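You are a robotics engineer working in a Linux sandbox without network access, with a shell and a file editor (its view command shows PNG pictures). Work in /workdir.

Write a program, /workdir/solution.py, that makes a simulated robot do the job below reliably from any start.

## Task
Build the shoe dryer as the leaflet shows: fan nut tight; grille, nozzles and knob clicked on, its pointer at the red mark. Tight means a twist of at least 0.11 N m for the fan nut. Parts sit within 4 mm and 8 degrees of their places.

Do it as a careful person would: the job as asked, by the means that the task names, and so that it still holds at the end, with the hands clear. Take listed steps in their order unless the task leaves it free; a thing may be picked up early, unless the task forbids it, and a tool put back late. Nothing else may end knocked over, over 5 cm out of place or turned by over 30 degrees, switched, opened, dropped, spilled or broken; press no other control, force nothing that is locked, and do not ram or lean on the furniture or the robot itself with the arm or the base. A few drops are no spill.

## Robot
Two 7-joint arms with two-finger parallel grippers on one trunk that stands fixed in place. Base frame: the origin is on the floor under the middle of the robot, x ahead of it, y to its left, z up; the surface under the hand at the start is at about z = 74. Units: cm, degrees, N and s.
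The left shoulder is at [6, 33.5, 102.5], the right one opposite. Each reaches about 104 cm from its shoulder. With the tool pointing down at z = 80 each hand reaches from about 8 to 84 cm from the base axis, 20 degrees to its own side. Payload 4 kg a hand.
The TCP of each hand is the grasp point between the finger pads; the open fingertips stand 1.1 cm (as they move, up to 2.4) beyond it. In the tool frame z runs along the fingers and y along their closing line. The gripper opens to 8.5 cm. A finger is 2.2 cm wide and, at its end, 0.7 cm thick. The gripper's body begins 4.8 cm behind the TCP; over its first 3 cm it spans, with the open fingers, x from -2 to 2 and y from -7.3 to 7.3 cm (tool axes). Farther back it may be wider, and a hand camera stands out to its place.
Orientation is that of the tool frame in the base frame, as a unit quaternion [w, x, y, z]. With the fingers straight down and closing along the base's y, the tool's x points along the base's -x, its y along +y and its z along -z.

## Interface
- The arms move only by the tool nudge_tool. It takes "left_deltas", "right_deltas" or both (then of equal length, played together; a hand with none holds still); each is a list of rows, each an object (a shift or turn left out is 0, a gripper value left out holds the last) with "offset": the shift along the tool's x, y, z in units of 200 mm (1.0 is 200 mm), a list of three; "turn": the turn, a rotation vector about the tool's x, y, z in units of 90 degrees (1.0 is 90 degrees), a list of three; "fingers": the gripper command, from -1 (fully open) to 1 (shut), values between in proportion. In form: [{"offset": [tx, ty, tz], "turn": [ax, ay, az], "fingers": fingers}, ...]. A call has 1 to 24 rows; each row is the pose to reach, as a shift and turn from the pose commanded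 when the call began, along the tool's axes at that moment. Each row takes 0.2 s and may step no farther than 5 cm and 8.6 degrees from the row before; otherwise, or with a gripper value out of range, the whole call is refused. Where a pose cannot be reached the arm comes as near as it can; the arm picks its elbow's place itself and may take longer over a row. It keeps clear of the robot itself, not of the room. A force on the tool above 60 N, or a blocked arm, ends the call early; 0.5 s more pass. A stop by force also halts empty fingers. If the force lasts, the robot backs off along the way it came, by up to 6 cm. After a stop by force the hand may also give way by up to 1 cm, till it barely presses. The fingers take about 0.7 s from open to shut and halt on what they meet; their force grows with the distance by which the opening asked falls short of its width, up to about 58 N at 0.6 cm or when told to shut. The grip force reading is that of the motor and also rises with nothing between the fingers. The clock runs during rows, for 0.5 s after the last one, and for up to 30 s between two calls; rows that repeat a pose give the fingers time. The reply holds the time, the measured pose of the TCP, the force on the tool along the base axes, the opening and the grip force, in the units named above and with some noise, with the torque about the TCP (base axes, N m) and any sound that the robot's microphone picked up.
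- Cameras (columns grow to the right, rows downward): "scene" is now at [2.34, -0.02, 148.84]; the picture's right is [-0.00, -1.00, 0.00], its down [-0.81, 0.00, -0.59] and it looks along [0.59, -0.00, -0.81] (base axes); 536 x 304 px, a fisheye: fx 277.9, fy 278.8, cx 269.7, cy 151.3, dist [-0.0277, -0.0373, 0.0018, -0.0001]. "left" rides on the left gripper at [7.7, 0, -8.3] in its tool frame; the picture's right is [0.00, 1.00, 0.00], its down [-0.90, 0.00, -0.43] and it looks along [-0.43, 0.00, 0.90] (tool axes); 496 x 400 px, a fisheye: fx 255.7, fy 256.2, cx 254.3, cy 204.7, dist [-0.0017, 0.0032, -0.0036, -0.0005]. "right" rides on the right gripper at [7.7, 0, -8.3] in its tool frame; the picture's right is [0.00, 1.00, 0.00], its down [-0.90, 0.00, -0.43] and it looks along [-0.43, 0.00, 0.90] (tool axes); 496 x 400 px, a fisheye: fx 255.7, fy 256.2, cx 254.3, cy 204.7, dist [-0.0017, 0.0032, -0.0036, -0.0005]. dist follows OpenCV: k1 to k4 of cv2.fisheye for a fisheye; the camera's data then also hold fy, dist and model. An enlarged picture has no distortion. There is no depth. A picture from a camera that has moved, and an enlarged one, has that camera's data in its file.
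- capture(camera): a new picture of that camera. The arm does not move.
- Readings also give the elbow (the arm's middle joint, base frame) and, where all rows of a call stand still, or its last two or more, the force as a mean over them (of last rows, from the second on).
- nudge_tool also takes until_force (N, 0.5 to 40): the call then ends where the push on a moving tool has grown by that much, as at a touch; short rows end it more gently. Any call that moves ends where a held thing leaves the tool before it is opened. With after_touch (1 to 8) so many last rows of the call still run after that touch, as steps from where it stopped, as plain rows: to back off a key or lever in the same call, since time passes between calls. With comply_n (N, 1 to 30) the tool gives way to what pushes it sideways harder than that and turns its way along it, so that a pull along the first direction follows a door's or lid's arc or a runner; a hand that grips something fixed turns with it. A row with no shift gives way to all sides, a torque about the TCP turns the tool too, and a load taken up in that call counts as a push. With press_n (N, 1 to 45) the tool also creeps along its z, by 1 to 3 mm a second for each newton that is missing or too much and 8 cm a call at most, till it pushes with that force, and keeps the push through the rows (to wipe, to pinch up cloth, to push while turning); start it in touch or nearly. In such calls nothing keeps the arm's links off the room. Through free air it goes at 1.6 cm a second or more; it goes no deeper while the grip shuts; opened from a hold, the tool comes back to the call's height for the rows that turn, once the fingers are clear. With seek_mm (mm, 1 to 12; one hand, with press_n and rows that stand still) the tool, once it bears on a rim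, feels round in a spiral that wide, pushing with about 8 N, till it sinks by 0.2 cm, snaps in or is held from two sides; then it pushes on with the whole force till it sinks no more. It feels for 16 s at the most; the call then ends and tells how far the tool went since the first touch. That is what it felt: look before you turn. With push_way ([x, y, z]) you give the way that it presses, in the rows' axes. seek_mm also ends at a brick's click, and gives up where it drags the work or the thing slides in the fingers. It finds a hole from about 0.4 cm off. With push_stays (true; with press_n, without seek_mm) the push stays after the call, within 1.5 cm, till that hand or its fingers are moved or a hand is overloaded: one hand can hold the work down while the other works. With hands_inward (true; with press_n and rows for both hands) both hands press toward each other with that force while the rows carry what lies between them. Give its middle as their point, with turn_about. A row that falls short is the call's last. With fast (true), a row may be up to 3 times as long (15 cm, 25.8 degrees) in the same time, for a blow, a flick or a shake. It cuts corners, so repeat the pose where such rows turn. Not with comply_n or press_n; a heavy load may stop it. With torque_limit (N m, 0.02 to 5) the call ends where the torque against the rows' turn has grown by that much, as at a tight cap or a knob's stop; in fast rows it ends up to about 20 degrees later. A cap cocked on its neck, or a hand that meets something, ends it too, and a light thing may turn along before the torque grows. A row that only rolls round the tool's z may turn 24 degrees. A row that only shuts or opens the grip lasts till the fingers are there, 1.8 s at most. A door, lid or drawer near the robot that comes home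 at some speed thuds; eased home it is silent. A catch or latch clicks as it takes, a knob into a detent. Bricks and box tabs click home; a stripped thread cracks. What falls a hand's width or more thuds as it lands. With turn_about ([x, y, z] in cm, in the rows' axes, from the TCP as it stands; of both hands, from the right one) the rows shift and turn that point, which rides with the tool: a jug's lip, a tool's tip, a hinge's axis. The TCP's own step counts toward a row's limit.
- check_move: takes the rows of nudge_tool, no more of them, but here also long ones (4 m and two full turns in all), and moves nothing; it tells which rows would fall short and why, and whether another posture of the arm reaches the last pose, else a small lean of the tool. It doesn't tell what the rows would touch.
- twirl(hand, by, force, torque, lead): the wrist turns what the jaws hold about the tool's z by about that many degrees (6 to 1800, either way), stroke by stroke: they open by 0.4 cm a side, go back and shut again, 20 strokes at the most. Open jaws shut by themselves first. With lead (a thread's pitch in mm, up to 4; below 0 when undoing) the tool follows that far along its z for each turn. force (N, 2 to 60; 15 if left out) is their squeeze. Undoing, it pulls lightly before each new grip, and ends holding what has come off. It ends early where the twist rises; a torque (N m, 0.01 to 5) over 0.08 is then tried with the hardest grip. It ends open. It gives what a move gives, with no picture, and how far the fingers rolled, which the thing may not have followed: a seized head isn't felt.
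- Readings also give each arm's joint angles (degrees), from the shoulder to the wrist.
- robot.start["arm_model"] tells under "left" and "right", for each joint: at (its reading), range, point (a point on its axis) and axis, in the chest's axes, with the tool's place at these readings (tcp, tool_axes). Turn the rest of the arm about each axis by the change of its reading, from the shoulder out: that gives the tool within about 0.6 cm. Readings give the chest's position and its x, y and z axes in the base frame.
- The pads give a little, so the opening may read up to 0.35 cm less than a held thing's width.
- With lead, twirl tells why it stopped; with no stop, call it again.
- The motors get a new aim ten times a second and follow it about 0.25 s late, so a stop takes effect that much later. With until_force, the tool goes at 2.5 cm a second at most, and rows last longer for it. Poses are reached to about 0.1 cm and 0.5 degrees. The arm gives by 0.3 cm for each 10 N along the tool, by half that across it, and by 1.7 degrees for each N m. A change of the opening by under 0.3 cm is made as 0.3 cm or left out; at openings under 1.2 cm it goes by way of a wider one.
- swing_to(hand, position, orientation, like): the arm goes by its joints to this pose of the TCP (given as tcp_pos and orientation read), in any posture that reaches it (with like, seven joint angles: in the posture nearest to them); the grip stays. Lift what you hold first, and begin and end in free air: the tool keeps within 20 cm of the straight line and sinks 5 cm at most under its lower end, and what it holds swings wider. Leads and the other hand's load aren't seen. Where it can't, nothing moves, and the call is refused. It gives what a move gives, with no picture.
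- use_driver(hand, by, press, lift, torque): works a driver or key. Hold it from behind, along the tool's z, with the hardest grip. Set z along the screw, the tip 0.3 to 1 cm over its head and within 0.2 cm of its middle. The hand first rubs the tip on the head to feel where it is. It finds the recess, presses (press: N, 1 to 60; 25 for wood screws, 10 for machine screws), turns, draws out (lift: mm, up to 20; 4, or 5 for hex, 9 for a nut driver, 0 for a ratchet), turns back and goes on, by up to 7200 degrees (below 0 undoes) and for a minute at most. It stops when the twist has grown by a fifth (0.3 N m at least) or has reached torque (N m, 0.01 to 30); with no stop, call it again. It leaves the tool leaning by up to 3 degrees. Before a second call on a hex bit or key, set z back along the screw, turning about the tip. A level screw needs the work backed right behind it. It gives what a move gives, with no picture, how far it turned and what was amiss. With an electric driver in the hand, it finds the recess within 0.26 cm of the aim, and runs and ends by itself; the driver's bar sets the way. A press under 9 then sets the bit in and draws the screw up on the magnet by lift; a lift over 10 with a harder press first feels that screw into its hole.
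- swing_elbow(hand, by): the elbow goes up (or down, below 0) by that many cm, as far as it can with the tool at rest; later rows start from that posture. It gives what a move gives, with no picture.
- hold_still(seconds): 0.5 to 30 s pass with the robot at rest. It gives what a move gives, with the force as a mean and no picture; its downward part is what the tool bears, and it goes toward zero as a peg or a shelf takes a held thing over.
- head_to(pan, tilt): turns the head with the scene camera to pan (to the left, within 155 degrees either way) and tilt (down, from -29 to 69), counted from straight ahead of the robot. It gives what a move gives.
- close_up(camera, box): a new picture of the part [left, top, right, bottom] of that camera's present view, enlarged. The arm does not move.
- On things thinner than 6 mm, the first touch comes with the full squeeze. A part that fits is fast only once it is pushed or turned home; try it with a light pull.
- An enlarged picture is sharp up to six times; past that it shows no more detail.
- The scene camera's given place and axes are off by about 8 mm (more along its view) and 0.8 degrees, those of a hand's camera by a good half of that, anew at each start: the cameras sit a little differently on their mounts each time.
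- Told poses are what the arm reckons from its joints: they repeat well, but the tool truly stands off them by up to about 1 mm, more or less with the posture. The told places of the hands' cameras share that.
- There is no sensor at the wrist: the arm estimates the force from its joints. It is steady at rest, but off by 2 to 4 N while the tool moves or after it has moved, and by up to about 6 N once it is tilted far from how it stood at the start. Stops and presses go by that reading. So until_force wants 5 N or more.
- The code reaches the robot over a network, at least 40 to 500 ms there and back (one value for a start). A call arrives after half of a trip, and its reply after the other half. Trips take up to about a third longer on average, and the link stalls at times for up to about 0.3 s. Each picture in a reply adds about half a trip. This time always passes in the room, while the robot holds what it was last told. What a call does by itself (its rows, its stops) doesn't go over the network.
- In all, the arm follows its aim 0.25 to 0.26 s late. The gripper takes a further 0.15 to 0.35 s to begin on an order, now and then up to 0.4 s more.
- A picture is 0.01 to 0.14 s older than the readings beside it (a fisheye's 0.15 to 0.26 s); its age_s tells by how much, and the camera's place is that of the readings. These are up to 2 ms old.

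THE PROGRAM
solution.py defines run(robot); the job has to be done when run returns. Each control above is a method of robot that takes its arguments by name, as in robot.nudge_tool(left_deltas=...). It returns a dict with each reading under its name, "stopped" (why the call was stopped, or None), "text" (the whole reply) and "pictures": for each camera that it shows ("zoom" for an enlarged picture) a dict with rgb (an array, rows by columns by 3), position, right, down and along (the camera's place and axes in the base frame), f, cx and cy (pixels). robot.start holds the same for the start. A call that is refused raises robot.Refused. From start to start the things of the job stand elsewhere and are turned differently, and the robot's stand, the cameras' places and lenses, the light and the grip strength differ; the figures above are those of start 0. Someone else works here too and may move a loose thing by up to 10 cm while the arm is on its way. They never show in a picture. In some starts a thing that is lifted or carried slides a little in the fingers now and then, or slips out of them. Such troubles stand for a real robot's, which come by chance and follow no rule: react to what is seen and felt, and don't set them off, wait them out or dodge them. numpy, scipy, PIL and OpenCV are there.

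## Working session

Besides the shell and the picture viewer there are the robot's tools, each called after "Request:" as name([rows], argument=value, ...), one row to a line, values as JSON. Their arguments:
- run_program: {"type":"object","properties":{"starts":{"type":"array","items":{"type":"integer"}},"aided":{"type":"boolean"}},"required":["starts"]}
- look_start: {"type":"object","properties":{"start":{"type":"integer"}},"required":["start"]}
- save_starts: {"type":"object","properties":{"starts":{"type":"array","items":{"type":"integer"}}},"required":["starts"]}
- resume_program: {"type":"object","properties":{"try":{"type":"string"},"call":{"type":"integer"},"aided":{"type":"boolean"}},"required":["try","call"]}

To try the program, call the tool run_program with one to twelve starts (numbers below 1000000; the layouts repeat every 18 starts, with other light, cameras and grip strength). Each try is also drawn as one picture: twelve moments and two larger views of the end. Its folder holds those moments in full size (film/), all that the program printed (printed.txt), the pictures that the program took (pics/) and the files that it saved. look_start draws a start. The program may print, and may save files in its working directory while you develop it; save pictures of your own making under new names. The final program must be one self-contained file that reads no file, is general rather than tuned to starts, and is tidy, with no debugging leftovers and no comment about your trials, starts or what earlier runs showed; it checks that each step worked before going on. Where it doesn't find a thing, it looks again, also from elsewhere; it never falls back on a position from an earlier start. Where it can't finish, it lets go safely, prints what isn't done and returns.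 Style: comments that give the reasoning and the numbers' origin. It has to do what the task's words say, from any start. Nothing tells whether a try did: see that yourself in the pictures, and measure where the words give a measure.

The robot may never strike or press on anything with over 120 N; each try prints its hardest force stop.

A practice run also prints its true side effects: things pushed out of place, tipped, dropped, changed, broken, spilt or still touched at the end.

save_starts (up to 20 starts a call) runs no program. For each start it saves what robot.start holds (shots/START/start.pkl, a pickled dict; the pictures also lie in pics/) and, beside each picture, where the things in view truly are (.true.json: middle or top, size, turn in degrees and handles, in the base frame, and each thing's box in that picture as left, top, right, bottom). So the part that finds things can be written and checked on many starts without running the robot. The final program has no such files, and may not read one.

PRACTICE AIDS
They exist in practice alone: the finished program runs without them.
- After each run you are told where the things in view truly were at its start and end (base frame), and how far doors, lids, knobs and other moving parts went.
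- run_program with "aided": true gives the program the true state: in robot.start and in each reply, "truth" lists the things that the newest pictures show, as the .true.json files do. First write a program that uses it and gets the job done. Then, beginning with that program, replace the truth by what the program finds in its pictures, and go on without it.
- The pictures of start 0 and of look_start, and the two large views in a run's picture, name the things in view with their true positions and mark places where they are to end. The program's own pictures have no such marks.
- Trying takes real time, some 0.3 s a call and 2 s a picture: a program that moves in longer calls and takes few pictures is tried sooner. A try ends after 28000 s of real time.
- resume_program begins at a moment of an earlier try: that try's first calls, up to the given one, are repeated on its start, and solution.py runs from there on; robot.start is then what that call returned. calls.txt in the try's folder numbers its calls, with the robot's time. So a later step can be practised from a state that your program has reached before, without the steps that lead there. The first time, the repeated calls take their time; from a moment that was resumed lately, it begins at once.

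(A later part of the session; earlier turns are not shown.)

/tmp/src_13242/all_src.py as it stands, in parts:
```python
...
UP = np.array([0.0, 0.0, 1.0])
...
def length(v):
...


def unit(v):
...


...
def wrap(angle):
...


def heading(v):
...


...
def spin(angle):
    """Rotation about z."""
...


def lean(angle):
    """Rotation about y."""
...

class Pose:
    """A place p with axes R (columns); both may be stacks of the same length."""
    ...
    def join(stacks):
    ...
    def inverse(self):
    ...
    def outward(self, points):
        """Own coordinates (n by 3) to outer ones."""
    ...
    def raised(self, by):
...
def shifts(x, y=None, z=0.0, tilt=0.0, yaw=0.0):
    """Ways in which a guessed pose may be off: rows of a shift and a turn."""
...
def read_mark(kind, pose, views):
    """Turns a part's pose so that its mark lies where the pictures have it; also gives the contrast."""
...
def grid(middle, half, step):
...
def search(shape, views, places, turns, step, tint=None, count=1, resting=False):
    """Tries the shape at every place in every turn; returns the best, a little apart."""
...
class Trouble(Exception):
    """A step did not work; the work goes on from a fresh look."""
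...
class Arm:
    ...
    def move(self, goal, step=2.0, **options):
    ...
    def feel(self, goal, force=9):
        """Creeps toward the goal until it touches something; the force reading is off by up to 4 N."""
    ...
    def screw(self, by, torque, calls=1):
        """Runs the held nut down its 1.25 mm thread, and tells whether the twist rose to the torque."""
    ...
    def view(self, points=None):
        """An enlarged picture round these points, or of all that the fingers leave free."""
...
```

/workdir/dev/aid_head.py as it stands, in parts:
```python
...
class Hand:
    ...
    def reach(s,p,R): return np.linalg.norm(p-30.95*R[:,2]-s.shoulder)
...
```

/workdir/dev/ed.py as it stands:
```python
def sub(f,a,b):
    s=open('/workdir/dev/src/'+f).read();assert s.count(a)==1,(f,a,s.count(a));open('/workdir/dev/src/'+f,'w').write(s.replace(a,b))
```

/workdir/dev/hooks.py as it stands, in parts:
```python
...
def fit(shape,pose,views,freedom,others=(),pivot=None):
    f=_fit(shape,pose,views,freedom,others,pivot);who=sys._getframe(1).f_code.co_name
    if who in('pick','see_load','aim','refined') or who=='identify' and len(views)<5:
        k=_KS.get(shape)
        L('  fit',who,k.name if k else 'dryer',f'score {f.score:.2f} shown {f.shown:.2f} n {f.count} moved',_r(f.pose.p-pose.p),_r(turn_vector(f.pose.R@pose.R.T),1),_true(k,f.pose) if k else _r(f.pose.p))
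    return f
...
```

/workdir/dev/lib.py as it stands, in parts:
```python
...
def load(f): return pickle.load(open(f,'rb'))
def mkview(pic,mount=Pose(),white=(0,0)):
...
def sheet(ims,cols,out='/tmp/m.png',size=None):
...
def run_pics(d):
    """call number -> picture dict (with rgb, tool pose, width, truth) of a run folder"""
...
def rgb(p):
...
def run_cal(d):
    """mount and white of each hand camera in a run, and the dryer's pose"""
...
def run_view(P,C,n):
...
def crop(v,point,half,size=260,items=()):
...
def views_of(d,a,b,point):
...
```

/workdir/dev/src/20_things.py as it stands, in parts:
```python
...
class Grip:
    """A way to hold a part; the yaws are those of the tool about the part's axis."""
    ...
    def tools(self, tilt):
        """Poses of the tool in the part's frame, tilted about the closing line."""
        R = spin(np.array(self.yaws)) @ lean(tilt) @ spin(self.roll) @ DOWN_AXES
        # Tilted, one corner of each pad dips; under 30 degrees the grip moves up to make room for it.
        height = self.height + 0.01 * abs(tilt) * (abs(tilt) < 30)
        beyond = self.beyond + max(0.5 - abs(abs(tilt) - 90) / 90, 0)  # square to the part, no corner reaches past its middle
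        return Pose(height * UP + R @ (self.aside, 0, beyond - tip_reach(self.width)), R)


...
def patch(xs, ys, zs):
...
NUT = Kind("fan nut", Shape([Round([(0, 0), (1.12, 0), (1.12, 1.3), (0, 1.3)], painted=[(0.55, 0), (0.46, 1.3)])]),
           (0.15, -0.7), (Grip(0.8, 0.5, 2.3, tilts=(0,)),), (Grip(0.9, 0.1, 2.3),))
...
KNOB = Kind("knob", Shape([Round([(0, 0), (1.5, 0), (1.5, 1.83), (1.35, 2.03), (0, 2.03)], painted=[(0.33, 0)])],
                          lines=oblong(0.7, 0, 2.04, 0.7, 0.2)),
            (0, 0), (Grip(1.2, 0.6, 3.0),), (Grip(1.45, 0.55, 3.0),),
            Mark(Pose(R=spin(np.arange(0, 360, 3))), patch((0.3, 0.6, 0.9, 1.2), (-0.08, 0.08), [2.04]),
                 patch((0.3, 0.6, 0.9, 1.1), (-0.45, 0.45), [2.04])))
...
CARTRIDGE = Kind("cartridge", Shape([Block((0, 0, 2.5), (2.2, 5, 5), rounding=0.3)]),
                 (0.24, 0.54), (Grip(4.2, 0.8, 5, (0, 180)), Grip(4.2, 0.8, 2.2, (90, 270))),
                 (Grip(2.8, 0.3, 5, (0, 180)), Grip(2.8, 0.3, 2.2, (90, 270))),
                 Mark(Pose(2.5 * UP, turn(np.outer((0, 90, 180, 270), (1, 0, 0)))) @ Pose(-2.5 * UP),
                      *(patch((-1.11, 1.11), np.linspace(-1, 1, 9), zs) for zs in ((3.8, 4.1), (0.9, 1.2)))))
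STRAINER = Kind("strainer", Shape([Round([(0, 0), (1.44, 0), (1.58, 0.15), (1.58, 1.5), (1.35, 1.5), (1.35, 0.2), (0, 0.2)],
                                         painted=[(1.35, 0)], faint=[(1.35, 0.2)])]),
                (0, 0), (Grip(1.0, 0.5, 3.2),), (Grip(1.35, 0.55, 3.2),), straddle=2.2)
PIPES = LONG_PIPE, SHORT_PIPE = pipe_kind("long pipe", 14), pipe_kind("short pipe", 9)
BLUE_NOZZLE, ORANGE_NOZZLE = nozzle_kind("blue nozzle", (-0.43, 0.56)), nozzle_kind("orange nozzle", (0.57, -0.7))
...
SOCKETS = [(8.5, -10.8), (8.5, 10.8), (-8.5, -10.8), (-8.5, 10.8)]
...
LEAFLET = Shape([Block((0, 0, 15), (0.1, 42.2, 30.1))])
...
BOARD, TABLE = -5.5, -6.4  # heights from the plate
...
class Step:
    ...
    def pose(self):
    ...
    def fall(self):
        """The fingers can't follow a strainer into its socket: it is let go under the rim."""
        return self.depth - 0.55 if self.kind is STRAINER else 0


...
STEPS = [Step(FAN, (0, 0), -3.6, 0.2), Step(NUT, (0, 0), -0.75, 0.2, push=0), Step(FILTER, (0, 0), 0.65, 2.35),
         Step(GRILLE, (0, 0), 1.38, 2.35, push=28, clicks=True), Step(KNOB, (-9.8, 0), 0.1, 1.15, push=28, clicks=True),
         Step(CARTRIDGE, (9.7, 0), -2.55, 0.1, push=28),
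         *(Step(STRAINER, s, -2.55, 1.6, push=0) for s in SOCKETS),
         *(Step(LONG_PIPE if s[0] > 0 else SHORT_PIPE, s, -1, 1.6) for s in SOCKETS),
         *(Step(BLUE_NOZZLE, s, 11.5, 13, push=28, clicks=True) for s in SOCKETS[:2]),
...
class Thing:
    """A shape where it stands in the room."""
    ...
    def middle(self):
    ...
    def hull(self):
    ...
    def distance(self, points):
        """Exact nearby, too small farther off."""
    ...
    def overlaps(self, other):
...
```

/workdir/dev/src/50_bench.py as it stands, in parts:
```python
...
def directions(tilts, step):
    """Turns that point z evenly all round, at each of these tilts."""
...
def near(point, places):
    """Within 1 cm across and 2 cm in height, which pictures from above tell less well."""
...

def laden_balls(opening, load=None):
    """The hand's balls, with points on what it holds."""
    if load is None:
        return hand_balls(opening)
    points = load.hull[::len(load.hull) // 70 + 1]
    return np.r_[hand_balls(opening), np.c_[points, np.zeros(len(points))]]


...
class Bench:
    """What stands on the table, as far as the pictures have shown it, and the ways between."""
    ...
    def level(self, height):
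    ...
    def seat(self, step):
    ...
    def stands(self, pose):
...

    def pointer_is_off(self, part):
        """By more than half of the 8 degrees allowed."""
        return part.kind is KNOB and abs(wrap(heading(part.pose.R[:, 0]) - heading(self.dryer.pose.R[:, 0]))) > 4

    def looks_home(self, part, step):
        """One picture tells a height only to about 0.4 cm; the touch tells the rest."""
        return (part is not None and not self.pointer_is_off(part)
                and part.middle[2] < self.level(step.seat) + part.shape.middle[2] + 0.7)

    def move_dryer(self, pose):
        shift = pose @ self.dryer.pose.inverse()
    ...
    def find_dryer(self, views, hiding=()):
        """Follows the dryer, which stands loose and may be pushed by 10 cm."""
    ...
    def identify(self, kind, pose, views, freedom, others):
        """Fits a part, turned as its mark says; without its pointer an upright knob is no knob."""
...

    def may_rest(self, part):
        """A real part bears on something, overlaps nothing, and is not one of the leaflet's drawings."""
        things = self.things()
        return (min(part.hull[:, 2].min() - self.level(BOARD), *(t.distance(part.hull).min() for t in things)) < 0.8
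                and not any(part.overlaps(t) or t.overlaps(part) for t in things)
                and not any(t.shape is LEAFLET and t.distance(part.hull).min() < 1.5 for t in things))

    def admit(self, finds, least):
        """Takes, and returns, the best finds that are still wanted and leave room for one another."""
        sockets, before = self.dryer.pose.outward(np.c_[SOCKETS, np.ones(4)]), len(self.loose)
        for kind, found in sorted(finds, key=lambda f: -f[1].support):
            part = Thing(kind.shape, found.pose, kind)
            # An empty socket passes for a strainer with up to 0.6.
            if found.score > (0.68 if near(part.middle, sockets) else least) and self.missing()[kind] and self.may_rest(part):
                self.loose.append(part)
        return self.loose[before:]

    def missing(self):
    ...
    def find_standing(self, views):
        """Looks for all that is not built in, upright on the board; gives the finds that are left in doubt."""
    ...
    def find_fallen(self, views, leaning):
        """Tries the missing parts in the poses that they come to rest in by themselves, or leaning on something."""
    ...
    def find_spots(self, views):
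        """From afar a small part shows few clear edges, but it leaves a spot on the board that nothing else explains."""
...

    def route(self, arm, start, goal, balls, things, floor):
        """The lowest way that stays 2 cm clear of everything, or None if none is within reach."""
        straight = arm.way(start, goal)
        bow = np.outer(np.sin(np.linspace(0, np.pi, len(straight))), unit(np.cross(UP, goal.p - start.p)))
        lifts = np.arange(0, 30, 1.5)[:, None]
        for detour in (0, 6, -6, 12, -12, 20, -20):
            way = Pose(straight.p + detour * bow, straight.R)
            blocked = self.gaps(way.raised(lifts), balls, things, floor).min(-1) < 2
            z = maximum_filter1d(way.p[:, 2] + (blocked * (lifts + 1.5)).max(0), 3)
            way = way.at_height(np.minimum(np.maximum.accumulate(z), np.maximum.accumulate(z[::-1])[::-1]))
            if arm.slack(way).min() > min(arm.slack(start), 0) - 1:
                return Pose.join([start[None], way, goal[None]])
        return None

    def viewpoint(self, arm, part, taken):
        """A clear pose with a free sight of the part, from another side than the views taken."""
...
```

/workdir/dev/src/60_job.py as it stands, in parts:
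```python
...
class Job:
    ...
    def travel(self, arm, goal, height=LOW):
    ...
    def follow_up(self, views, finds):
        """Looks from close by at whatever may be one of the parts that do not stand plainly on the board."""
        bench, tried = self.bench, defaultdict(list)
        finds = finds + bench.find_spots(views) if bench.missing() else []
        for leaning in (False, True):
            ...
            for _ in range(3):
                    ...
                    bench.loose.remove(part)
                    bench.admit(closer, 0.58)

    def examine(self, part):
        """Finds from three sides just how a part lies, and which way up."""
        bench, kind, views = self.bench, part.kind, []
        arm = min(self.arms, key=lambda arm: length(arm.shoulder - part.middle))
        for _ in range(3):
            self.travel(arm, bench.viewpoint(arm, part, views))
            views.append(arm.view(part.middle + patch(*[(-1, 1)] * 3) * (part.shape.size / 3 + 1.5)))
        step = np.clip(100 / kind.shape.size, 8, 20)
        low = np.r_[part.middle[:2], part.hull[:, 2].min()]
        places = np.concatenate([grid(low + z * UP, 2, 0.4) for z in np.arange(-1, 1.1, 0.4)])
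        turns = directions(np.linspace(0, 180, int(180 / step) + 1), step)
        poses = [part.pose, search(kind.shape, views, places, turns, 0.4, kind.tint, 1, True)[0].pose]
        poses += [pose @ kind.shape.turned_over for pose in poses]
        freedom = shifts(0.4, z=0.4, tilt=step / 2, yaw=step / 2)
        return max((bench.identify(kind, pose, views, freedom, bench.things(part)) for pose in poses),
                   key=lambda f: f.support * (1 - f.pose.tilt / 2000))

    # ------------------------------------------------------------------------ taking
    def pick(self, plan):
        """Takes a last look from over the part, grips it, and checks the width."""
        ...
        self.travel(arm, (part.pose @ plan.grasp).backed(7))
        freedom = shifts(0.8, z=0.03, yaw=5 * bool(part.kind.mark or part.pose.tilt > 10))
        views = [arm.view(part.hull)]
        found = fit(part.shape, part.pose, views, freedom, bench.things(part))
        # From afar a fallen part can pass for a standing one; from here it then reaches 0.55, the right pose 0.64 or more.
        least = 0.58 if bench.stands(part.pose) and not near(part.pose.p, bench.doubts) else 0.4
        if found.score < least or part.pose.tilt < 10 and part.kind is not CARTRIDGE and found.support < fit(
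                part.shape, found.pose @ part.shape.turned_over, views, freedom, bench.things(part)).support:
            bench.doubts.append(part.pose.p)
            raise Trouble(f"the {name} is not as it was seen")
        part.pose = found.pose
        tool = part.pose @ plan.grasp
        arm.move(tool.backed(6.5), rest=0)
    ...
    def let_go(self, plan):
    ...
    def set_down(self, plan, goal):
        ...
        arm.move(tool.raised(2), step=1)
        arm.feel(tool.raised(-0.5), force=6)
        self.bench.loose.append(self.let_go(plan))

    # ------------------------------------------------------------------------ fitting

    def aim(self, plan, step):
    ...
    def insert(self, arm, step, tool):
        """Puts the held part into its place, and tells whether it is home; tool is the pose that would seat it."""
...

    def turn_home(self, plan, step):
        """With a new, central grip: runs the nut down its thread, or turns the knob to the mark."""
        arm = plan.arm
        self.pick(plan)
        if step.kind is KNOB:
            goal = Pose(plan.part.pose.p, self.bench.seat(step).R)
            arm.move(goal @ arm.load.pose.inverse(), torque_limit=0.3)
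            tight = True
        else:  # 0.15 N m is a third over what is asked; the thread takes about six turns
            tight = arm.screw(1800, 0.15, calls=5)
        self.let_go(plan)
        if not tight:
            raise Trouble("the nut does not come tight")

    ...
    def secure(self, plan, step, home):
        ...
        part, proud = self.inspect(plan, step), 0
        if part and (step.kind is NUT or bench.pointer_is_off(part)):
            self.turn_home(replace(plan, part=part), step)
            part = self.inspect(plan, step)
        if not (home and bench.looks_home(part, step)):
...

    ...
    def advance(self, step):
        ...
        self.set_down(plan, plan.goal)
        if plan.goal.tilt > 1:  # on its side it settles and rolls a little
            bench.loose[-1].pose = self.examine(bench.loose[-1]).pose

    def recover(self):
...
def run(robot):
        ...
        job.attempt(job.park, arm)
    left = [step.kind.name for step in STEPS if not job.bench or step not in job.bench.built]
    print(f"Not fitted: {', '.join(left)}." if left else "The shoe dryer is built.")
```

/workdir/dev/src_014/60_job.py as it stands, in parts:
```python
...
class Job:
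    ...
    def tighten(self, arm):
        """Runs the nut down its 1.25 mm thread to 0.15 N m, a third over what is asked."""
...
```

```bash
cd /workdir; python3 - <<'E'
import sys;sys.path.insert(0,'dev')
from ed import sub
sub('20_things.py',"Grip(1.0, 0.5, 3.2)","Grip(1.05, 0.5, 3.2)")
sub('20_things.py',"0.01 * abs(tilt) * (abs(tilt) < 30)","0.015 * abs(tilt) * (abs(tilt) < 30)")
sub('20_things.py',"self.depth - 0.55 if","self.depth - 0.45 if")
# --- bench
sub('50_bench.py','''    def pointer_is_off(self, part):
        """By more than half of the 8 degrees allowed."""
        return part.kind is KNOB and abs(wrap(heading(part.pose.R[:, 0]) - heading(self.dryer.pose.R[:, 0]))) > 4

    def looks_home(self, part, step):
        """One picture tells a height only to about 0.4 cm; the touch tells the rest."""
        return (part is not None and not self.pointer_is_off(part)
                and part.middle[2] < self.level(step.seat) + part.shape.middle[2] + 0.7)
''','''    def pointer_is_off(self, part):
        return part.kind is KNOB and twist(part.pose, self.dryer.pose) > 8

    def looks_home(self, part, step):
        """One picture tells a height only to about 0.4 cm; the touch tells the rest."""
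        return part is not None and part.middle[2] < self.level(step.seat) + part.shape.middle[2] + 0.7

    def sockets(self):
        return self.dryer.pose.outward(np.c_[SOCKETS, np.ones(4)])
''')
sub('50_bench.py','''def laden_balls(''','''def twist(a, b):
    """By how much two upright poses are turned against each other."""
    return abs(wrap(heading(a.R[:, 0]) - heading(b.R[:, 0])))


def laden_balls(''')
sub('50_bench.py','''    def may_rest(self, part):
        """A real part bears on something, overlaps nothing, and is not one of the leaflet's drawings."""
        things = self.things()
        return (min(part.hull[:, 2].min() - self.level(BOARD), *(t.distance(part.hull).min() for t in things)) < 0.8
                and not any(part.overlaps(t) or t.overlaps(part) for t in things)
                and not any(t.shape is LEAFLET and t.distance(part.hull).min() < 1.5 for t in things))

    def admit(self, finds, least):
        """Takes, and returns, the best finds that are still wanted and leave room for one another."""
        sockets, before = self.dryer.pose.outward(np.c_[SOCKETS, np.ones(4)]), len(self.loose)
        for kind, found in sorted(finds, key=lambda f: -f[1].support):
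            part = Thing(kind.shape, found.pose, kind)
            # An empty socket passes for a strainer with up to 0.6.
            if found.score > (0.68 if near(part.middle, sockets) else least) and self.missing()[kind] and self.may_rest(part):
                self.loose.append(part)
        return self.loose[before:]
''','''    def resolve(self, part, views):
        """Finds from close pictures just how a part lies, and which way up."""
        kind, step = part.kind, np.clip(100 / part.shape.size, 8, 20)
        low = np.r_[part.middle[:2], part.hull[:, 2].min()]
        places = np.concatenate([grid(low + z * UP, 2, 0.4) for z in np.arange(-1, 1.1, 0.4)])
        turns = directions(np.linspace(0, 180, int(180 / step) + 1), step)
        poses = [part.pose, search(kind.shape, views, places, turns, 0.4, kind.tint, 1, True)[0].pose]
        poses += [pose @ kind.shape.turned_over for pose in poses]
        freedom = shifts(0.4, z=0.4, tilt=step / 2, yaw=step / 2)
        return max((self.identify(kind, pose, views, freedom, self.things(part)) for pose in poses),
                   key=lambda f: f.support * (1 - f.pose.tilt / 2000))

    def confirm(self, part, views):
        """Tells whether a part lies as it was thought to, and corrects its pose."""
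        kind, others, upright = part.kind, self.things(part), part.pose.tilt < 10
        freedom = shifts(0.8, z=0.03, yaw=5 * bool(kind.mark or not upright))
        found = fit(kind.shape, part.pose, views, freedom, others)
        # From afar a fallen part can pass for a standing one; from close by it then reaches 0.55, the right pose 0.64 or more.
        if found.score < (0.58 if self.stands(part.pose) and not near(part.pose.p, self.doubts) else 0.4):
            return False
        if upright and kind is not CARTRIDGE:
            if fit(kind.shape, found.pose @ kind.shape.turned_over, views, freedom, others).support > found.support:
                return False
        if upright and kind is KNOB and twist(read_mark(kind, found.pose, views)[0], found.pose) > 8:
            return False
        part.pose = found.pose
        return True

    def may_rest(self, part):
        """A real part bears on something and overlaps nothing."""
        things = self.things()
        return (min(part.hull[:, 2].min() - self.level(BOARD), *(t.distance(part.hull).min() for t in things)) < 0.8
                and not any(part.overlaps(t) or t.overlaps(part) for t in things))

    def has_double(self, part):
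        """An empty socket, or a drawing on the leaflet, passes for a part with a score of up to 0.6."""
        return near(part.middle, self.sockets()) or any(t.shape is LEAFLET and t.distance(part.hull).min() < 1.5 for t in self.obstacles)

    def admit(self, finds, least):
        """Takes, and returns, the best finds that are still wanted and leave room for one another."""
        before = len(self.loose)
        for kind, found in sorted(finds, key=lambda f: -f[1].support):
            part = Thing(kind.shape, found.pose, kind)
            if self.missing()[kind] and found.score > (0.68 if self.has_double(part) else least) and self.may_rest(part):
                self.loose.append(part)
        return self.loose[before:]
''')
sub('50_bench.py','''    def route(self, arm, start, goal, balls, things, floor):
        """The lowest way that stays 2 cm clear of everything, or None if none is within reach."""
        straight = arm.way(start, goal)
        bow = np.outer(np.sin(np.linspace(0, np.pi, len(straight))), unit(np.cross(UP, goal.p - start.p)))
        lifts = np.arange(0, 30, 1.5)[:, None]
        for detour in (0, 6, -6, 12, -12, 20, -20):
            way = Pose(straight.p + detour * bow, straight.R)
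''','''    def route(self, arm, start, goal, balls, things, floor):
        """The lowest way that stays 2 cm clear of everything, or None if none is within reach."""
        straight = arm.way(start, goal)
        bow = np.outer(np.sin(np.linspace(0, np.pi, len(straight))), unit(np.cross(UP, goal.p - start.p)))
        ways = [Pose(straight.p + detour * bow, straight.R) for detour in (0, 6, -6, 12, -12, 20, -20)]
        if arm.load and arm.load.shape.size < 5:  # the fingers could not get it out of a socket: not over them
            ways.sort(key=lambda way: np.sum(length((way.p[:, None] - self.sockets())[..., :2]).min(0) < 4))
        lifts = np.arange(0, 30, 1.5)[:, None]
        for way in ways:
''')
# --- job
sub('60_job.py','''        """Finds from three sides just how a part lies, and which way up."""
        bench, kind, views = self.bench, part.kind, []
''','''        """Looks at a part from three sides."""
        views = []
''')
sub('60_job.py','''            self.travel(arm, bench.viewpoint(arm, part, views))
            views.append(arm.view(part.middle + patch(*[(-1, 1)] * 3) * (part.shape.size / 3 + 1.5)))
        step = np.clip(100 / kind.shape.size, 8, 20)
        low = np.r_[part.middle[:2], part.hull[:, 2].min()]
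        places = np.concatenate([grid(low + z * UP, 2, 0.4) for z in np.arange(-1, 1.1, 0.4)])
        turns = directions(np.linspace(0, 180, int(180 / step) + 1), step)
        poses = [part.pose, search(kind.shape, views, places, turns, 0.4, kind.tint, 1, True)[0].pose]
        poses += [pose @ kind.shape.turned_over for pose in poses]
        freedom = shifts(0.4, z=0.4, tilt=step / 2, yaw=step / 2)
        return max((bench.identify(kind, pose, views, freedom, bench.things(part)) for pose in poses),
                   key=lambda f: f.support * (1 - f.pose.tilt / 2000))
''','''            self.travel(arm, self.bench.viewpoint(arm, part, views))
            views.append(arm.view(part.middle + patch(*[(-1, 1)] * 3) * (part.shape.size / 3 + 1.5)))
        return self.bench.resolve(part, views)
''')
sub('60_job.py','''        freedom = shifts(0.8, z=0.03, yaw=5 * bool(part.kind.mark or part.pose.tilt > 10))
        views = [arm.view(part.hull)]
        found = fit(part.shape, part.pose, views, freedom, bench.things(part))
        # From afar a fallen part can pass for a standing one; from here it then reaches 0.55, the right pose 0.64 or more.
        least = 0.58 if bench.stands(part.pose) and not near(part.pose.p, bench.doubts) else 0.4
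        if found.score < least or part.pose.tilt < 10 and part.kind is not CARTRIDGE and found.support < fit(
                part.shape, found.pose @ part.shape.turned_over, views, freedom, bench.things(part)).support:
            bench.doubts.append(part.pose.p)
            raise Trouble(f"the {name} is not as it was seen")
        part.pose = found.pose
''','''        if not bench.confirm(part, [arm.view(part.hull)]):
            bench.doubts.append(part.pose.p)
            raise Trouble(f"the {name} is not as it was seen")
''')
sub('60_job.py','''        arm.feel(tool.raised(-0.5), force=6)
        self.bench.loose.append(self.let_go(plan))
''','''        arm.feel(tool.raised(-0.5), force=6)
        if arm.pose.p[2] > tool.p[2] + 0.3:  # the force reading of a tilted tool can stop it in free air
            arm.feel(tool.raised(-0.5), force=6)
        self.bench.loose.append(self.let_go(plan))
''')
sub('60_job.py','''    def turn_home(self, plan, step):
        """With a new, central grip: runs the nut down its thread, or turns the knob to the mark."""
        arm = plan.arm
        self.pick(plan)
        if step.kind is KNOB:
            goal = Pose(plan.part.pose.p, self.bench.seat(step).R)
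            arm.move(goal @ arm.load.pose.inverse(), torque_limit=0.3)
            tight = True
        else:  # 0.15 N m is a third over what is asked; the thread takes about six turns
            tight = arm.screw(1800, 0.15, calls=5)
        self.let_go(plan)
''','''    def tighten(self, plan):
        """Runs the nut down with a new, central grip; 0.15 N m is a third over what is asked."""
        self.pick(plan)
        tight = plan.arm.screw(1800, 0.15, calls=5)  # the thread takes about six turns
        self.let_go(plan)
''')
sub('60_job.py','''        if part and (step.kind is NUT or bench.pointer_is_off(part)):
            self.turn_home(replace(plan, part=part), step)
''','''        if part and step.kind is NUT:
            self.tighten(replace(plan, part=part))
''')
sub('60_job.py','''        if plan.goal.tilt > 1:  # on its side it settles and rolls a little
            bench.loose[-1].pose = self.examine(bench.loose[-1]).pose
''','''        bench.loose[-1].pose = self.examine(bench.loose[-1]).pose  # it settles, and may roll
''')
sub('60_job.py','''    left = [step.kind.name for step in STEPS if not job.bench or step not in job.bench.built]
    print(f"Not fitted: {', '.join(left)}." if left else "The shoe dryer is built.")''','''    built = job.bench.built if job.bench else {}
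    faults = [f"a {step.kind.name} is not fitted" for step in STEPS if step not in built]
    faults += ["the knob's pointer is off the mark" for part in built.values() if job.bench.pointer_is_off(part)]
    print(f"Not done: {', '.join(faults)}." if faults else "The shoe dryer is built.")''')
E
sed -i "s/who in('pick',/who in('confirm',/; s/L('  fit',who,/L('  fit',who.replace('confirm','pick'),/" dev/hooks.py
cat > dev/t_exam.py <<'E'
import sys,re;sys.path.insert(0,'/workdir/dev')
from lib import *
D=load('dev/str.pkl');out=[]
for i,(d,n,why,pics,pt,t,l) in enumerate(D):
    if why!='exam' or i%2!=int(sys.argv[1]): continue
    V=[mkview(rgb(dict(p)),Pose(c[0],c[1]),c[2]) for p,c in pics];C=run_cal(d)
    B=Bench(Pose(*C['dryer']),[])
    for m in open(d+'/log.txt'):
        if m[0]=='[' and int(m[1:].split()[0])>n: break
        r=re.search(r'RESULT (\d+) .* ok',m)
        if r: s=STEPS[int(r[1])];B.built[s]=Thing(s.kind.shape,B.seat(s),s.kind)
        r=re.search(r' examine strainer (\[.*?\]) tilt (\d+)',m)
        if r: g=eval(r[1]),int(r[2])
    part=Thing(STRAINER.shape,Pose(g[0],lean(g[1]))@Pose(-STRAINER.shape.middle),STRAINER)
    f=B.resolve(part,V);p=Thing(part.shape,f.pose,STRAINER)
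    print('real' if t else 'false',f'{f.score:.2f}',d[-4:],n,p.middle.round(1),f'tilt {f.pose.tilt:.0f} n {f.count} rest {B.may_rest(p)}',t and (t['tilt'],round(float(length(p.middle-t['centre'])),1)),flush=True)
E
(OMP_NUM_THREADS=1 python3 dev/t_exam.py 0 > /tmp/e0 & OMP_NUM_THREADS=1 python3 dev/t_exam.py 1 > /tmp/e1; wait); cat /tmp/e0 /tmp/e1 | grep ^real | sort -k2 -n | head -14; cat /tmp/e0 /tmp/e1 | grep ^false | sort -k2 -n | tail -14
```

```text
real 0.00 1003 676 [72.  47.  76.1] tilt 78 n 0 rest True (0, 35.7)
real 0.00 1003 734 [ 69.9 -19.8  76.1] tilt 91 n 0 rest True (0, 66.3)
real 0.00 1004 1003 [60.8 -2.6 82.5] tilt 89 n 0 rest True (180, 33.6)
real 0.00 1004 381 [60.8 -2.6 82.5] tilt 88 n 0 rest True (67, 36.3)
real 0.00 1004 441 [60.8 -2.6 82.5] tilt 88 n 0 rest True (67, 36.3)
real 0.00 1004 503 [60.8 -2.6 82.5] tilt 88 n 0 rest True (67, 36.3)
real 0.00 1004 519 [ 81.2 -42.9  75.7] tilt 0 n 0 rest True (0, 52.8)
real 0.00 1004 575 [56.3  3.2 81. ] tilt 1 n 0 rest True (67, 29.0)
real 0.00 1004 680 [43.  18.5 75.6] tilt 0 n 0 rest True (67, 11.6)
real 0.00 1004 840 [45.5 29.9 75.6] tilt 0 n 0 rest True (180, 29.8)
real 0.00 1004 848 [60.8 -2.6 82.6] tilt 88 n 0 rest True (67, 36.3)
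real 0.00 1004 905 [45.4 29.8 76.6] tilt 68 n 0 rest True (180, 29.6)
real 0.00 1004 912 [60.6 -2.5 82.2] tilt 80 n 0 rest True (67, 36.1)
real 0.00 1006 986 [64.4 11.3 75.8] tilt 0 n 0 rest True (180, 66.5)
false 0.68 1005 697 [52.3 -5.3 82.2] tilt 78 n 288 rest False None
false 0.68 1008 318 [ 79.8 -38.4  75.8] tilt 102 n 149 rest True None
false 0.69 1003 487 [53.7  3.3 81.9] tilt 69 n 232 rest False None
false 0.70 1004 534 [ 74.5 -52.6  76.5] tilt 114 n 170 rest True None
false 0.71 1003 763 [53.4  3.6 81.4] tilt 58 n 214 rest False None
false 0.71 1003 769 [53.6  2.2 81.7] tilt 68 n 211 rest False None
false 0.72 1005 652 [ 71.7 -38.4  77.2] tilt 91 n 253 rest True None
false 0.72 1008 883 [ 81.7 -35.8  74.8] tilt 67 n 143 rest True None
false 0.73 1004 868 [ 76.1 -51.4  75.7] tilt 68 n 140 rest True None
false 0.75 1008 769 [ 81.7 -35.7  74.8] tilt 67 n 176 rest True None
false 0.76 1004 449 [56.2  3.2 81.3] tilt 1 n 396 rest True None
false 0.77 art2 596 [51.6  3.3 78. ] tilt 29 n 14 rest True None
false 0.79 1004 511 [56.2  3.2 81.3] tilt 1 n 394 rest True None
false 0.85 1004 390 [56.2  3.2 81.3] tilt 1 n 343 rest True None
```

```bash
cd /workdir; sed -i "s/if m\[0\]=='\[' and int(m\[1:\].split()\[0\])>n: break/if m==l: break/" dev/t_exam.py; sed -i "s/,flush=True)/,re.search(r'score \\\\S+',l)[0],flush=True)/" dev/t_exam.py
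(OMP_NUM_THREADS=1 python3 dev/t_exam.py 0 > /tmp/e0 & OMP_NUM_THREADS=1 python3 dev/t_exam.py 1 > /tmp/e1; wait); cat /tmp/e0 /tmp/e1 | grep ^real | sort -k2 -n | head -14; cat /tmp/e0 /tmp/e1 | grep ^false | sort -k2 -n | tail -12;  cat /tmp/e0 /tmp/e1 | grep ^real | awk '{gsub(/[(),]/," "); for(i=1;i<=NF;i++) if($i=="tilt") t=$(i+1); d=t-$(NF-3); if (d>10||d<-10||$(NF-2)>0.4) print}'
```

```text
real 0.23 rt16 794 [39.5 23.7 76.8] tilt 24 n 964 rest True (90, 0.3) score 0.58
real 0.25 1008 581 [40.1 -5.3 76.5] tilt 179 n 1031 rest False (90, 0.1) score 0.62
real 0.26 1004 708 [30.2 15.3 76.5] tilt 22 n 866 rest True (90, 0.2) score 0.64
real 0.27 1008 503 [55.4  9.2 76.6] tilt 136 n 1064 rest True (90, 0.4) score 0.63
real 0.30 1008 399 [55.4  9.1 76.7] tilt 135 n 1045 rest True (90, 0.4) score 0.68
real 0.30 1008 443 [55.4  9.2 76.6] tilt 136 n 1058 rest True (90, 0.4) score 0.66
real 0.57 1004 1003 [28.8  5.1 75.7] tilt 179 n 1209 rest True (180, 0.1) score 0.56
real 0.61 1004 912 [45.4 29.7 76.6] tilt 68 n 950 rest True (67, 0.1) score 0.71
real 0.62 1006 785 [ 35.5 -32.3  76.7] tilt 91 n 1085 rest True (90, 0.3) score 0.54
real 0.63 1004 640 [45.4 29.8 76.7] tilt 67 n 1091 rest True (67, 0.1) score 0.64
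real 0.64 1004 575 [45.5 29.7 76.6] tilt 68 n 924 rest True (67, 0.1) score 0.73
real 0.64 1004 905 [28.8  5.1 75.7] tilt 179 n 1101 rest True (180, 0.1) score 0.55
real 0.65 1004 840 [28.8  5.2 75.7] tilt 179 n 1097 rest True (180, 0.1) score 0.57
real 0.66 1004 680 [45.4 29.8 76.7] tilt 67 n 1053 rest True (67, 0.1) score 0.66
false 0.49 1008 824 [ 80.4 -39.9  76.1] tilt 84 n 970 rest True None score 0.54
false 0.49 1008 890 [ 81.1 -39.9  76.2] tilt 115 n 992 rest True None score 0.42
false 0.49 1008 897 [ 81.1 -39.8  76.3] tilt 111 n 896 rest True None score 0.58
false 0.50 1003 763 [53.5  1.7 82. ] tilt 58 n 272 rest False None score 0.31
false 0.51 1003 749 [ 70.5 -29.   75.8] tilt 96 n 1049 rest True None score 0.52
false 0.52 1003 683 [71.8 47.1 76. ] tilt 86 n 963 rest True None score 0.57
false 0.52 art2 596 [60.9  2.9 81.4] tilt 100 n 858 rest True None score 0.52
false 0.55 1008 783 [ 81.  -39.7  76.3] tilt 67 n 966 rest True None score 0.44
false 0.64 1003 579 [53.7  3.6 82. ] tilt 69 n 285 rest False None score 0.36
false 0.65 1003 631 [53.6  2.  81.7] tilt 71 n 262 rest False None score 0.53
false 0.68 1005 697 [52.3 -5.3 82.2] tilt 78 n 288 rest False None score 0.59
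false 0.71 1003 769 [53.6  2.2 81.7] tilt 68 n 211 rest False None score 0.74
real 0.23 rt16 794 [39.5 23.7 76.8] tilt 24 n 964 rest True  90  0.3  score 0.58
real 0.26 1004 708 [30.2 15.3 76.5] tilt 22 n 866 rest True  90  0.2  score 0.64
real 0.27 1008 503 [55.4  9.2 76.6] tilt 136 n 1064 rest True  90  0.4  score 0.63
real 0.30 1008 399 [55.4  9.1 76.7] tilt 135 n 1045 rest True  90  0.4  score 0.68
real 0.30 1008 443 [55.4  9.2 76.6] tilt 136 n 1058 rest True  90  0.4  score 0.66
real 0.25 1008 581 [40.1 -5.3 76.5] tilt 179 n 1031 rest False  90  0.1  score 0.62
```

```bash
cd /workdir; cat > dev/t_c2.py <<'E'
import sys,re;sys.path.insert(0,'/workdir/dev')
from lib import *
def leaflet(d):
    P=run_pics(d);wide=mkview(rgb([p for p in P.values() if p['side']=='scene'][1]))
    return search(LEAFLET, [wide], grid(np.array([80, 0, 74]), (25, 60), 1), spin(np.arange(-20, 21, 3)) @ lean(31),1, resting=True)[0]
if __name__=='__main__':
    ims=[]
    for s,a,b,pt in((1008,890,897,(81,-39.8,76.3)),(1003,742,749,(70.5,-29,75.8)),(1002,249,255,(65,-26,76))):
        d=f'runs/019_start{s}';V=views_of(d,a,b,pt)[:3];c=leaflet(d);print(c.score,c.pose.p,Thing(LEAFLET,c.pose).distance(np.array([pt],float)))
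        ims+=[crop(v,pt,5,230,[(LEAFLET,c.pose)]) for v in V]
        P=run_pics(d);w=mkview(rgb([p for p in P.values() if p['side']=='scene'][1]));ims+=[crop(w,pt,25,230,[(LEAFLET,c.pose)])]
        V=views_of(d,0,45,pt);ims+=[crop(V[-1],pt,20,230,[(LEAFLET,c.pose)])]
    sheet(ims,5)
E
OMP_NUM_THREADS=1 python3 dev/t_c2.py
```

```text
0.5062015464260133 [ 83.33201411 -42.94151028  74.06861027] [2.75510747]
0.4116018537299837 [ 73.27560552 -36.13482981  74.06861027] [3.11379314]
0.5667787576358488 [ 68.29324798 -38.5389086   74.06861027] [3.01098881]
```

View /tmp/m.png

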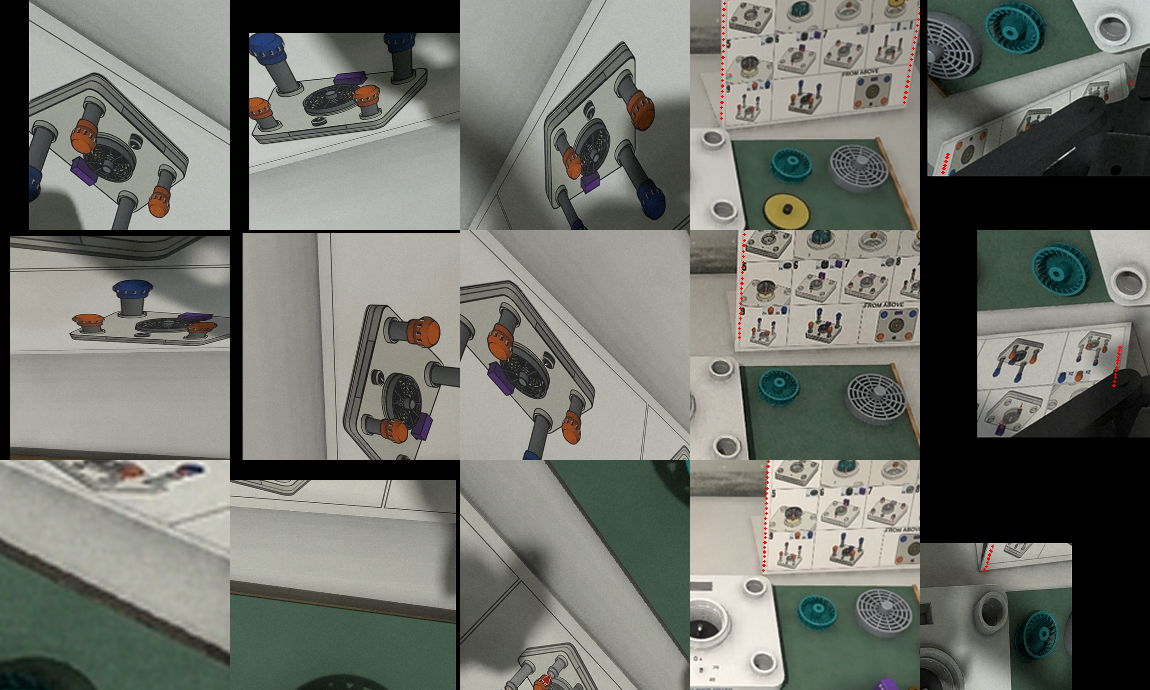

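```bash
cd /workdir; grep -n "def resolve" -A14 dev/src/50_bench.py; grep -n "has_double" dev/src/*.py; grep -n "def tighten" -A8 dev/src/60_job.py
```

```text
113:    def resolve(self, part, views):
114-        """Finds from close pictures just how a part lies, and which way up."""
115-        kind, step = part.kind, np.clip(100 / part.shape.size, 8, 20)
116-        low = np.r_[part.middle[:2], part.hull[:, 2].min()]
117-        places = np.concatenate([grid(low + z * UP, 2, 0.4) for z in np.arange(-1, 1.1, 0.4)])
118-        turns = directions(np.linspace(0, 180, int(180 / step) + 1), step)
119-        poses = [part.pose, search(kind.shape, views, places, turns, 0.4, kind.tint, 1, True)[0].pose]
120-        poses += [pose @ kind.shape.turned_over for pose in poses]
121-        freedom = shifts(0.4, z=0.4, tilt=step / 2, yaw=step / 2)
122-        return max((self.identify(kind, pose, views, freedom, self.things(part)) for pose in poses),
123-                   key=lambda f: f.support * (1 - f.pose.tilt / 2000))
124-
125-    def confirm(self, part, views):
126-        """Tells whether a part lies as it was thought to, and corrects its pose."""
127-        kind, others, upright = part.kind, self.things(part), part.pose.tilt < 10
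dev/src/50_bench.py:147:    def has_double(self, part):
dev/src/50_bench.py:156:            if self.missing()[kind] and found.score > (0.68 if self.has_double(part) else least) and self.may_rest(part):
262:    def tighten(self, plan):
263-        """Runs the nut down with a new, central grip; 0.15 N m is a third over what is asked."""
264-        self.pick(plan)
265-        tight = plan.arm.screw(1800, 0.15, calls=5)  # the thread takes about six turns
266-        self.let_go(plan)
267-        if not tight:
268-            raise Trouble("the nut does not come tight")
269-
270-    def press(self, arm, step, hard):
```

```bash
cd /workdir; python3 - <<'E'
import sys;sys.path.insert(0,'dev')
from ed import sub
sub('50_bench.py','''        turns = directions(np.linspace(0, 180, int(180 / step) + 1), step)
        poses = [part.pose, search(kind.shape, views, places, turns, 0.4, kind.tint, 1, True)[0].pose]
''','''        # Any attitude may occur, but on its side is the commonest and the hardest to see.
        ranges = directions(np.linspace(0, 180, int(180 / step) + 1), step), directions([90], step / 2)
        poses = [part.pose] + [search(kind.shape, views, places, turns, 0.4, kind.tint, 1, True)[0].pose for turns in ranges]
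''')
E
cat > /tmp/show.sh <<'E'
cat /tmp/e0 /tmp/e1 | grep ^real | sort -k2 -n | head -${1:-8}; cat /tmp/e0 /tmp/e1 | grep ^false | grep "rest True" | sort -k2 -n | tail -6
E
(OMP_NUM_THREADS=1 python3 dev/t_exam.py 0 > /tmp/e0 & OMP_NUM_THREADS=1 python3 dev/t_exam.py 1 > /tmp/e1; wait); bash /tmp/show.sh
```

```text
real 0.57 1004 1003 [28.8  5.1 75.7] tilt 179 n 1209 rest True (180, 0.1) score 0.56
real 0.61 1004 912 [45.4 29.7 76.6] tilt 68 n 950 rest True (67, 0.1) score 0.71
real 0.62 1006 785 [ 35.5 -32.3  76.7] tilt 91 n 1085 rest True (90, 0.3) score 0.54
real 0.63 1004 640 [45.4 29.8 76.7] tilt 67 n 1091 rest True (67, 0.1) score 0.64
real 0.64 1004 575 [45.5 29.7 76.6] tilt 68 n 924 rest True (67, 0.1) score 0.73
real 0.64 1004 905 [28.8  5.1 75.7] tilt 179 n 1101 rest True (180, 0.1) score 0.55
real 0.65 1004 840 [28.8  5.2 75.7] tilt 179 n 1097 rest True (180, 0.1) score 0.57
real 0.66 1004 680 [45.4 29.8 76.7] tilt 67 n 1053 rest True (67, 0.1) score 0.66
false 0.49 1008 897 [ 81.1 -39.8  76.3] tilt 111 n 896 rest True None score 0.58
false 0.51 1003 749 [ 70.5 -29.   75.8] tilt 96 n 1049 rest True None score 0.52
false 0.52 1003 683 [71.8 47.1 76. ] tilt 86 n 963 rest True None score 0.57
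false 0.52 1005 788 [ 72.6 -38.8  75.2] tilt 86 n 896 rest True None score 0.53
false 0.52 art2 596 [60.9  2.9 81.4] tilt 100 n 858 rest True None score 0.52
false 0.55 1008 783 [ 81.  -39.7  76.3] tilt 67 n 966 rest True None score 0.44
```

```bash
cd /workdir; python3 - <<'E'
import sys;sys.path.insert(0,'dev')
from ed import sub
sub('50_bench.py','''        """An empty socket, or a drawing on the leaflet, passes for a part with a score of up to 0.6."""
        return near(part.middle, self.sockets()) or any(t.shape is LEAFLET and t.distance(part.hull).min() < 1.5 for t in self.obstacles)
''','''        """An empty socket, or a drawing on the leaflet, can pass for a part with 0.12 more than chance gives."""
        return near(part.middle, self.sockets()) or any(t.shape is LEAFLET and t.distance(part.hull).min() < 3 for t in self.obstacles)
''')
sub('50_bench.py',"found.score > (0.68 if self.has_double(part) else least) and","found.score > least + 0.12 * self.has_double(part) and")
sub('60_job.py',"bench.admit(closer, 0.58)","bench.admit(closer, 0.55)")
E
cat > dev/t_hard.py <<'E'
import sys,re;sys.path.insert(0,'/workdir/dev')
from lib import *
from t_c2 import leaflet
KINDS={s.kind.name:s.kind for s in STEPS}
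NM={'fan wheel':'fan wheel','fan nut':'fan nut','dust filter':'filter','fan grille':'grille','timer knob':'knob','scent cartridge':'cartridge','lint strainer':'strainer','short air pipe':'short pipe','long air pipe':'long pipe','blue shoe nozzle':'blue nozzle','orange shoe nozzle':'orange nozzle'}
def surveys(d):
    """first survey after each drop or slip: (call of dryer fit, kind, built steps, dryer pose)"""
    built=[];want=None;dry=None
    for l in open(d+'/log.txt'):
        if l[0]!='[': continue
        n=int(l[1:].split()[0])
        r=re.search(r'RESULT (\d+) .* ok',l)
        if r: built.append(STEPS[int(r[1])])
        r=re.search(r'fit pick (.*?) score',l)
        if r: kind=KINDS[r[1]]
        if 'HARD' in l or 'slipped out' in l: want=kind
        if 'fit refined' in l and want:
            yield n,want,list(built);want=None
def setup(d,n,built,extra=0):
    P=run_pics(d);C=run_cal(d);ks=[k for k in P if k<=n and P[k]['side']!='scene'][-8:];V=[run_view(P,C,k) for k in ks]
    B=Bench(Pose(*C['dryer']),[Thing(LEAFLET,leaflet(d).pose)])
    for s in built: B.built[s]=Thing(s.kind.shape,B.seat(s),s.kind)
    B.find_dryer(V);T={}
    for k in ks:
        for t in P[k]['truth'] or []:
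            for key in [key for key in T if key[0]==t['name'] and length(np.array(key[1])-t['centre'])<.5]: del T[key]
            T[t['name'],tuple(t['centre'])]=t
    return B,V,list(T.values())
def rank(B,V,doubt,targets):
    """the order in which follow_up would examine candidates, until all targets are hit"""
    tried=defaultdict(list);finds=doubt+B.find_spots(V);out=[]
    for leaning in(False,True):
        if not B.missing(): break
        finds=finds+B.find_fallen(V,leaning)
        for _ in range(3):
            fresh=[(k,f) for k,f in finds if not near(Thing(k.shape,f.pose).middle,tried[k])]
            for part in B.admit(fresh,.45):
                tried[part.kind].append(part.middle);sc=[f for k,f in finds if f.pose is part.pose][0]
                hit=[t for t in targets if NM[t['name']]==part.kind.name and length((part.middle-t['centre'])*[1,1,1.5])<2.2]
                out.append(('HIT' if hit else 'x')+f"{part.middle.round().astype(int).tolist() if not hit else ''}{sc.score:.2f}/{sc.count}")
                if hit: targets.remove(hit[0])
                else: B.loose.remove(part)
    return out
if __name__=='__main__':
    jobs=[(d,*c) for d in sorted(glob.glob('runs/019_*')) for c in surveys(d)]
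    for i,(d,n,kind,built) in enumerate(jobs):
        if i%2!=int(sys.argv[1]) or len(sys.argv)>2 and f'{d[-4:]}:{n}' not in sys.argv: continue
        t0=time.time();B,V,T=setup(d,n,built);doubt=B.find_standing(V)
        targets=[t for t in T if t['name'] in NM and not any(length(p.middle-t['centre'])<1 for p in B.things())]
        ghosts=[(p.kind.name,p.middle.round(1).tolist()) for p in B.loose if p.kind is not ORANGE_NOZZLE and not any(NM.get(t['name'])==p.kind.name and length(p.middle-t['centre'])<1 for t in T)]
        desc=[(t['name'][-8:],t['centre'],t['tilt']) for t in targets]
        o=rank(B,V,doubt,targets)
        print(f'{d[-4:]}:{n}',desc,'GHOSTS' if ghosts else '',ghosts or '',' '.join(o),'LOST' if targets else '',f'{time.time()-t0:.0f}s',flush=True)
E
(OMP_NUM_THREADS=1 timeout 570 python3 dev/t_hard.py 0 > /tmp/h0 2>&1 & OMP_NUM_THREADS=1 timeout 570 python3 dev/t_hard.py 1 > /tmp/h1 2>&1; wait); sort /tmp/h0 /tmp/h1 | cut -c1-260
```

```text
1001:152 [('fan nut', [51.0, -17.7, 79.1], 90)]   x[56, 37, 77]0.89/164 x[66, -54, 76]0.61/100 x[62, -54, 76]0.62/98 x[56, -54, 76]0.53/128 x[59, -54, 76]0.57/118 x[70, 40, 76]0.58/104 x[54, -54, 76]0.52/127 LOST 145s
1001:82 [('an wheel', [58.1, -16.6, 81.8], 0)]   HIT0.75/666 x[55, 37, 77]0.90/162  125s
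1002:152 [('strainer', [61.0, 42.5, 75.6], 0)] GHOSTS [('strainer', [41.6, -21.1, 76.0])] x[59, -2, 80]0.56/86 LOST 61s
1002:216 []     20s
1002:541 [('artridge', [43.0, -28.7, 77.4], 90)]   HIT0.91/126  45s
1002:614 [('strainer', [47.8, 12.3, 81.1], 180)] GHOSTS [('strainer', [78.4, -55.8, 75.7])]  LOST 14s
1003:148 [('air pipe', [68.0, 47.0, 75.8], 87), ('mer knob', [36.5, -27.3, 76.4], 90)] GHOSTS [('short pipe', [15.2, 33.7, 79.4])] HIT0.50/500 LOST 29s
1003:292 [('artridge', [26.0, -17.1, 75.9], 103), ('air pipe', [68.0, 47.0, 75.8], 87)]   HIT0.55/189 HIT0.69/121  59s
1003:416 [('strainer', [50.0, 6.4, 85.3], 90), ('air pipe', [68.0, 47.0, 75.8], 87)]   HIT0.64/143 x[78, -49, 76]0.75/82 LOST 67s
1003:539 [('strainer', [50.0, 6.4, 85.3], 90), ('air pipe', [68.0, 47.0, 75.8], 87)] GHOSTS [('strainer', [80.8, -41.1, 75.7])] HIT0.66/150 LOST 29s
1003:825 [('strainer', [50.0, 6.4, 85.3], 90), ('air pipe', [68.0, 47.0, 75.8], 87)]   HIT0.75/149 x[41, 14, 81]0.57/338 x[78, -49, 76]0.74/80 x[19, 41, 76]0.67/81 LOST 75s
1004:128 [] GHOSTS [('fan wheel', [56.4, -25.6, 76.3]), ('short pipe', [57.4, 18.9, 79.5]), ('long pipe', [57.4, 25.9, 82.0]), ('short pipe', [53.8, 42.5, 79.4]), ('blue nozzle', [46.9, 18.9, 78.1]), ('cartridge', [48.5, -24.0, 77.5]), ('blue nozzle', [47.0, 3
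1004:226 [('artridge', [53.1, -15.2, 82.9], 0)]   HIT0.75/158  48s
1004:305 [('strainer', [56.3, 3.3, 81.1], 0)] GHOSTS [('strainer', [81.3, -42.9, 75.6])]  LOST 12s
1004:366 [('strainer', [56.3, 3.3, 81.1], 0), ('strainer', [45.5, 29.8, 76.6], 67)]   HIT0.50/500 x[41, -13, 81]0.58/338 x[61, -3, 82]0.68/159 HIT0.57/174  22s
1004:426 [('strainer', [56.3, 3.3, 81.1], 0), ('strainer', [45.5, 29.8, 76.5], 67)]   HIT0.50/500 x[61, -3, 83]0.70/159 HIT0.56/198  22s
1004:626 [('strainer', [43.6, 18.4, 76.5], 90), ('strainer', [45.5, 29.8, 76.6], 67)]   HIT0.50/500 HIT0.50/500  22s
1004:785 [] GHOSTS [('fan wheel', [56.4, -25.6, 76.3]), ('short pipe', [57.4, 18.9, 79.5]), ('long pipe', [57.5, 25.9, 82.0]), ('short pipe', [53.9, 42.5, 79.5]), ('blue nozzle', [47.0, 18.9, 78.1]), ('strainer', [28.8, 5.1, 75.5]), ('blue nozzle', [47.0, 34.0
1004:988 [('strainer', [34.7, 63.5, 74.6], 149)] GHOSTS [('strainer', [81.2, -42.8, 75.7])]  LOST 13s
1005:115 [('mer knob', [40.5, -12.8, 82.0], 73)]   x[65, -33, 76]0.61/121 x[65, -37, 76]0.58/76 x[59, -2, 80]0.46/102 LOST 65s
1005:621 [('strainer', [51.2, 4.2, 82.0], 90), ('mer knob', [40.5, -12.8, 82.0], 74)]   x[41, 9, 81]0.58/303 x[65, -33, 76]0.61/119 x[64, -42, 76]0.65/106 x[65, -43, 76]0.64/91 x[65, -46, 76]0.64/106 x[73, -37, 76]0.61/107 LOST 101s
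```

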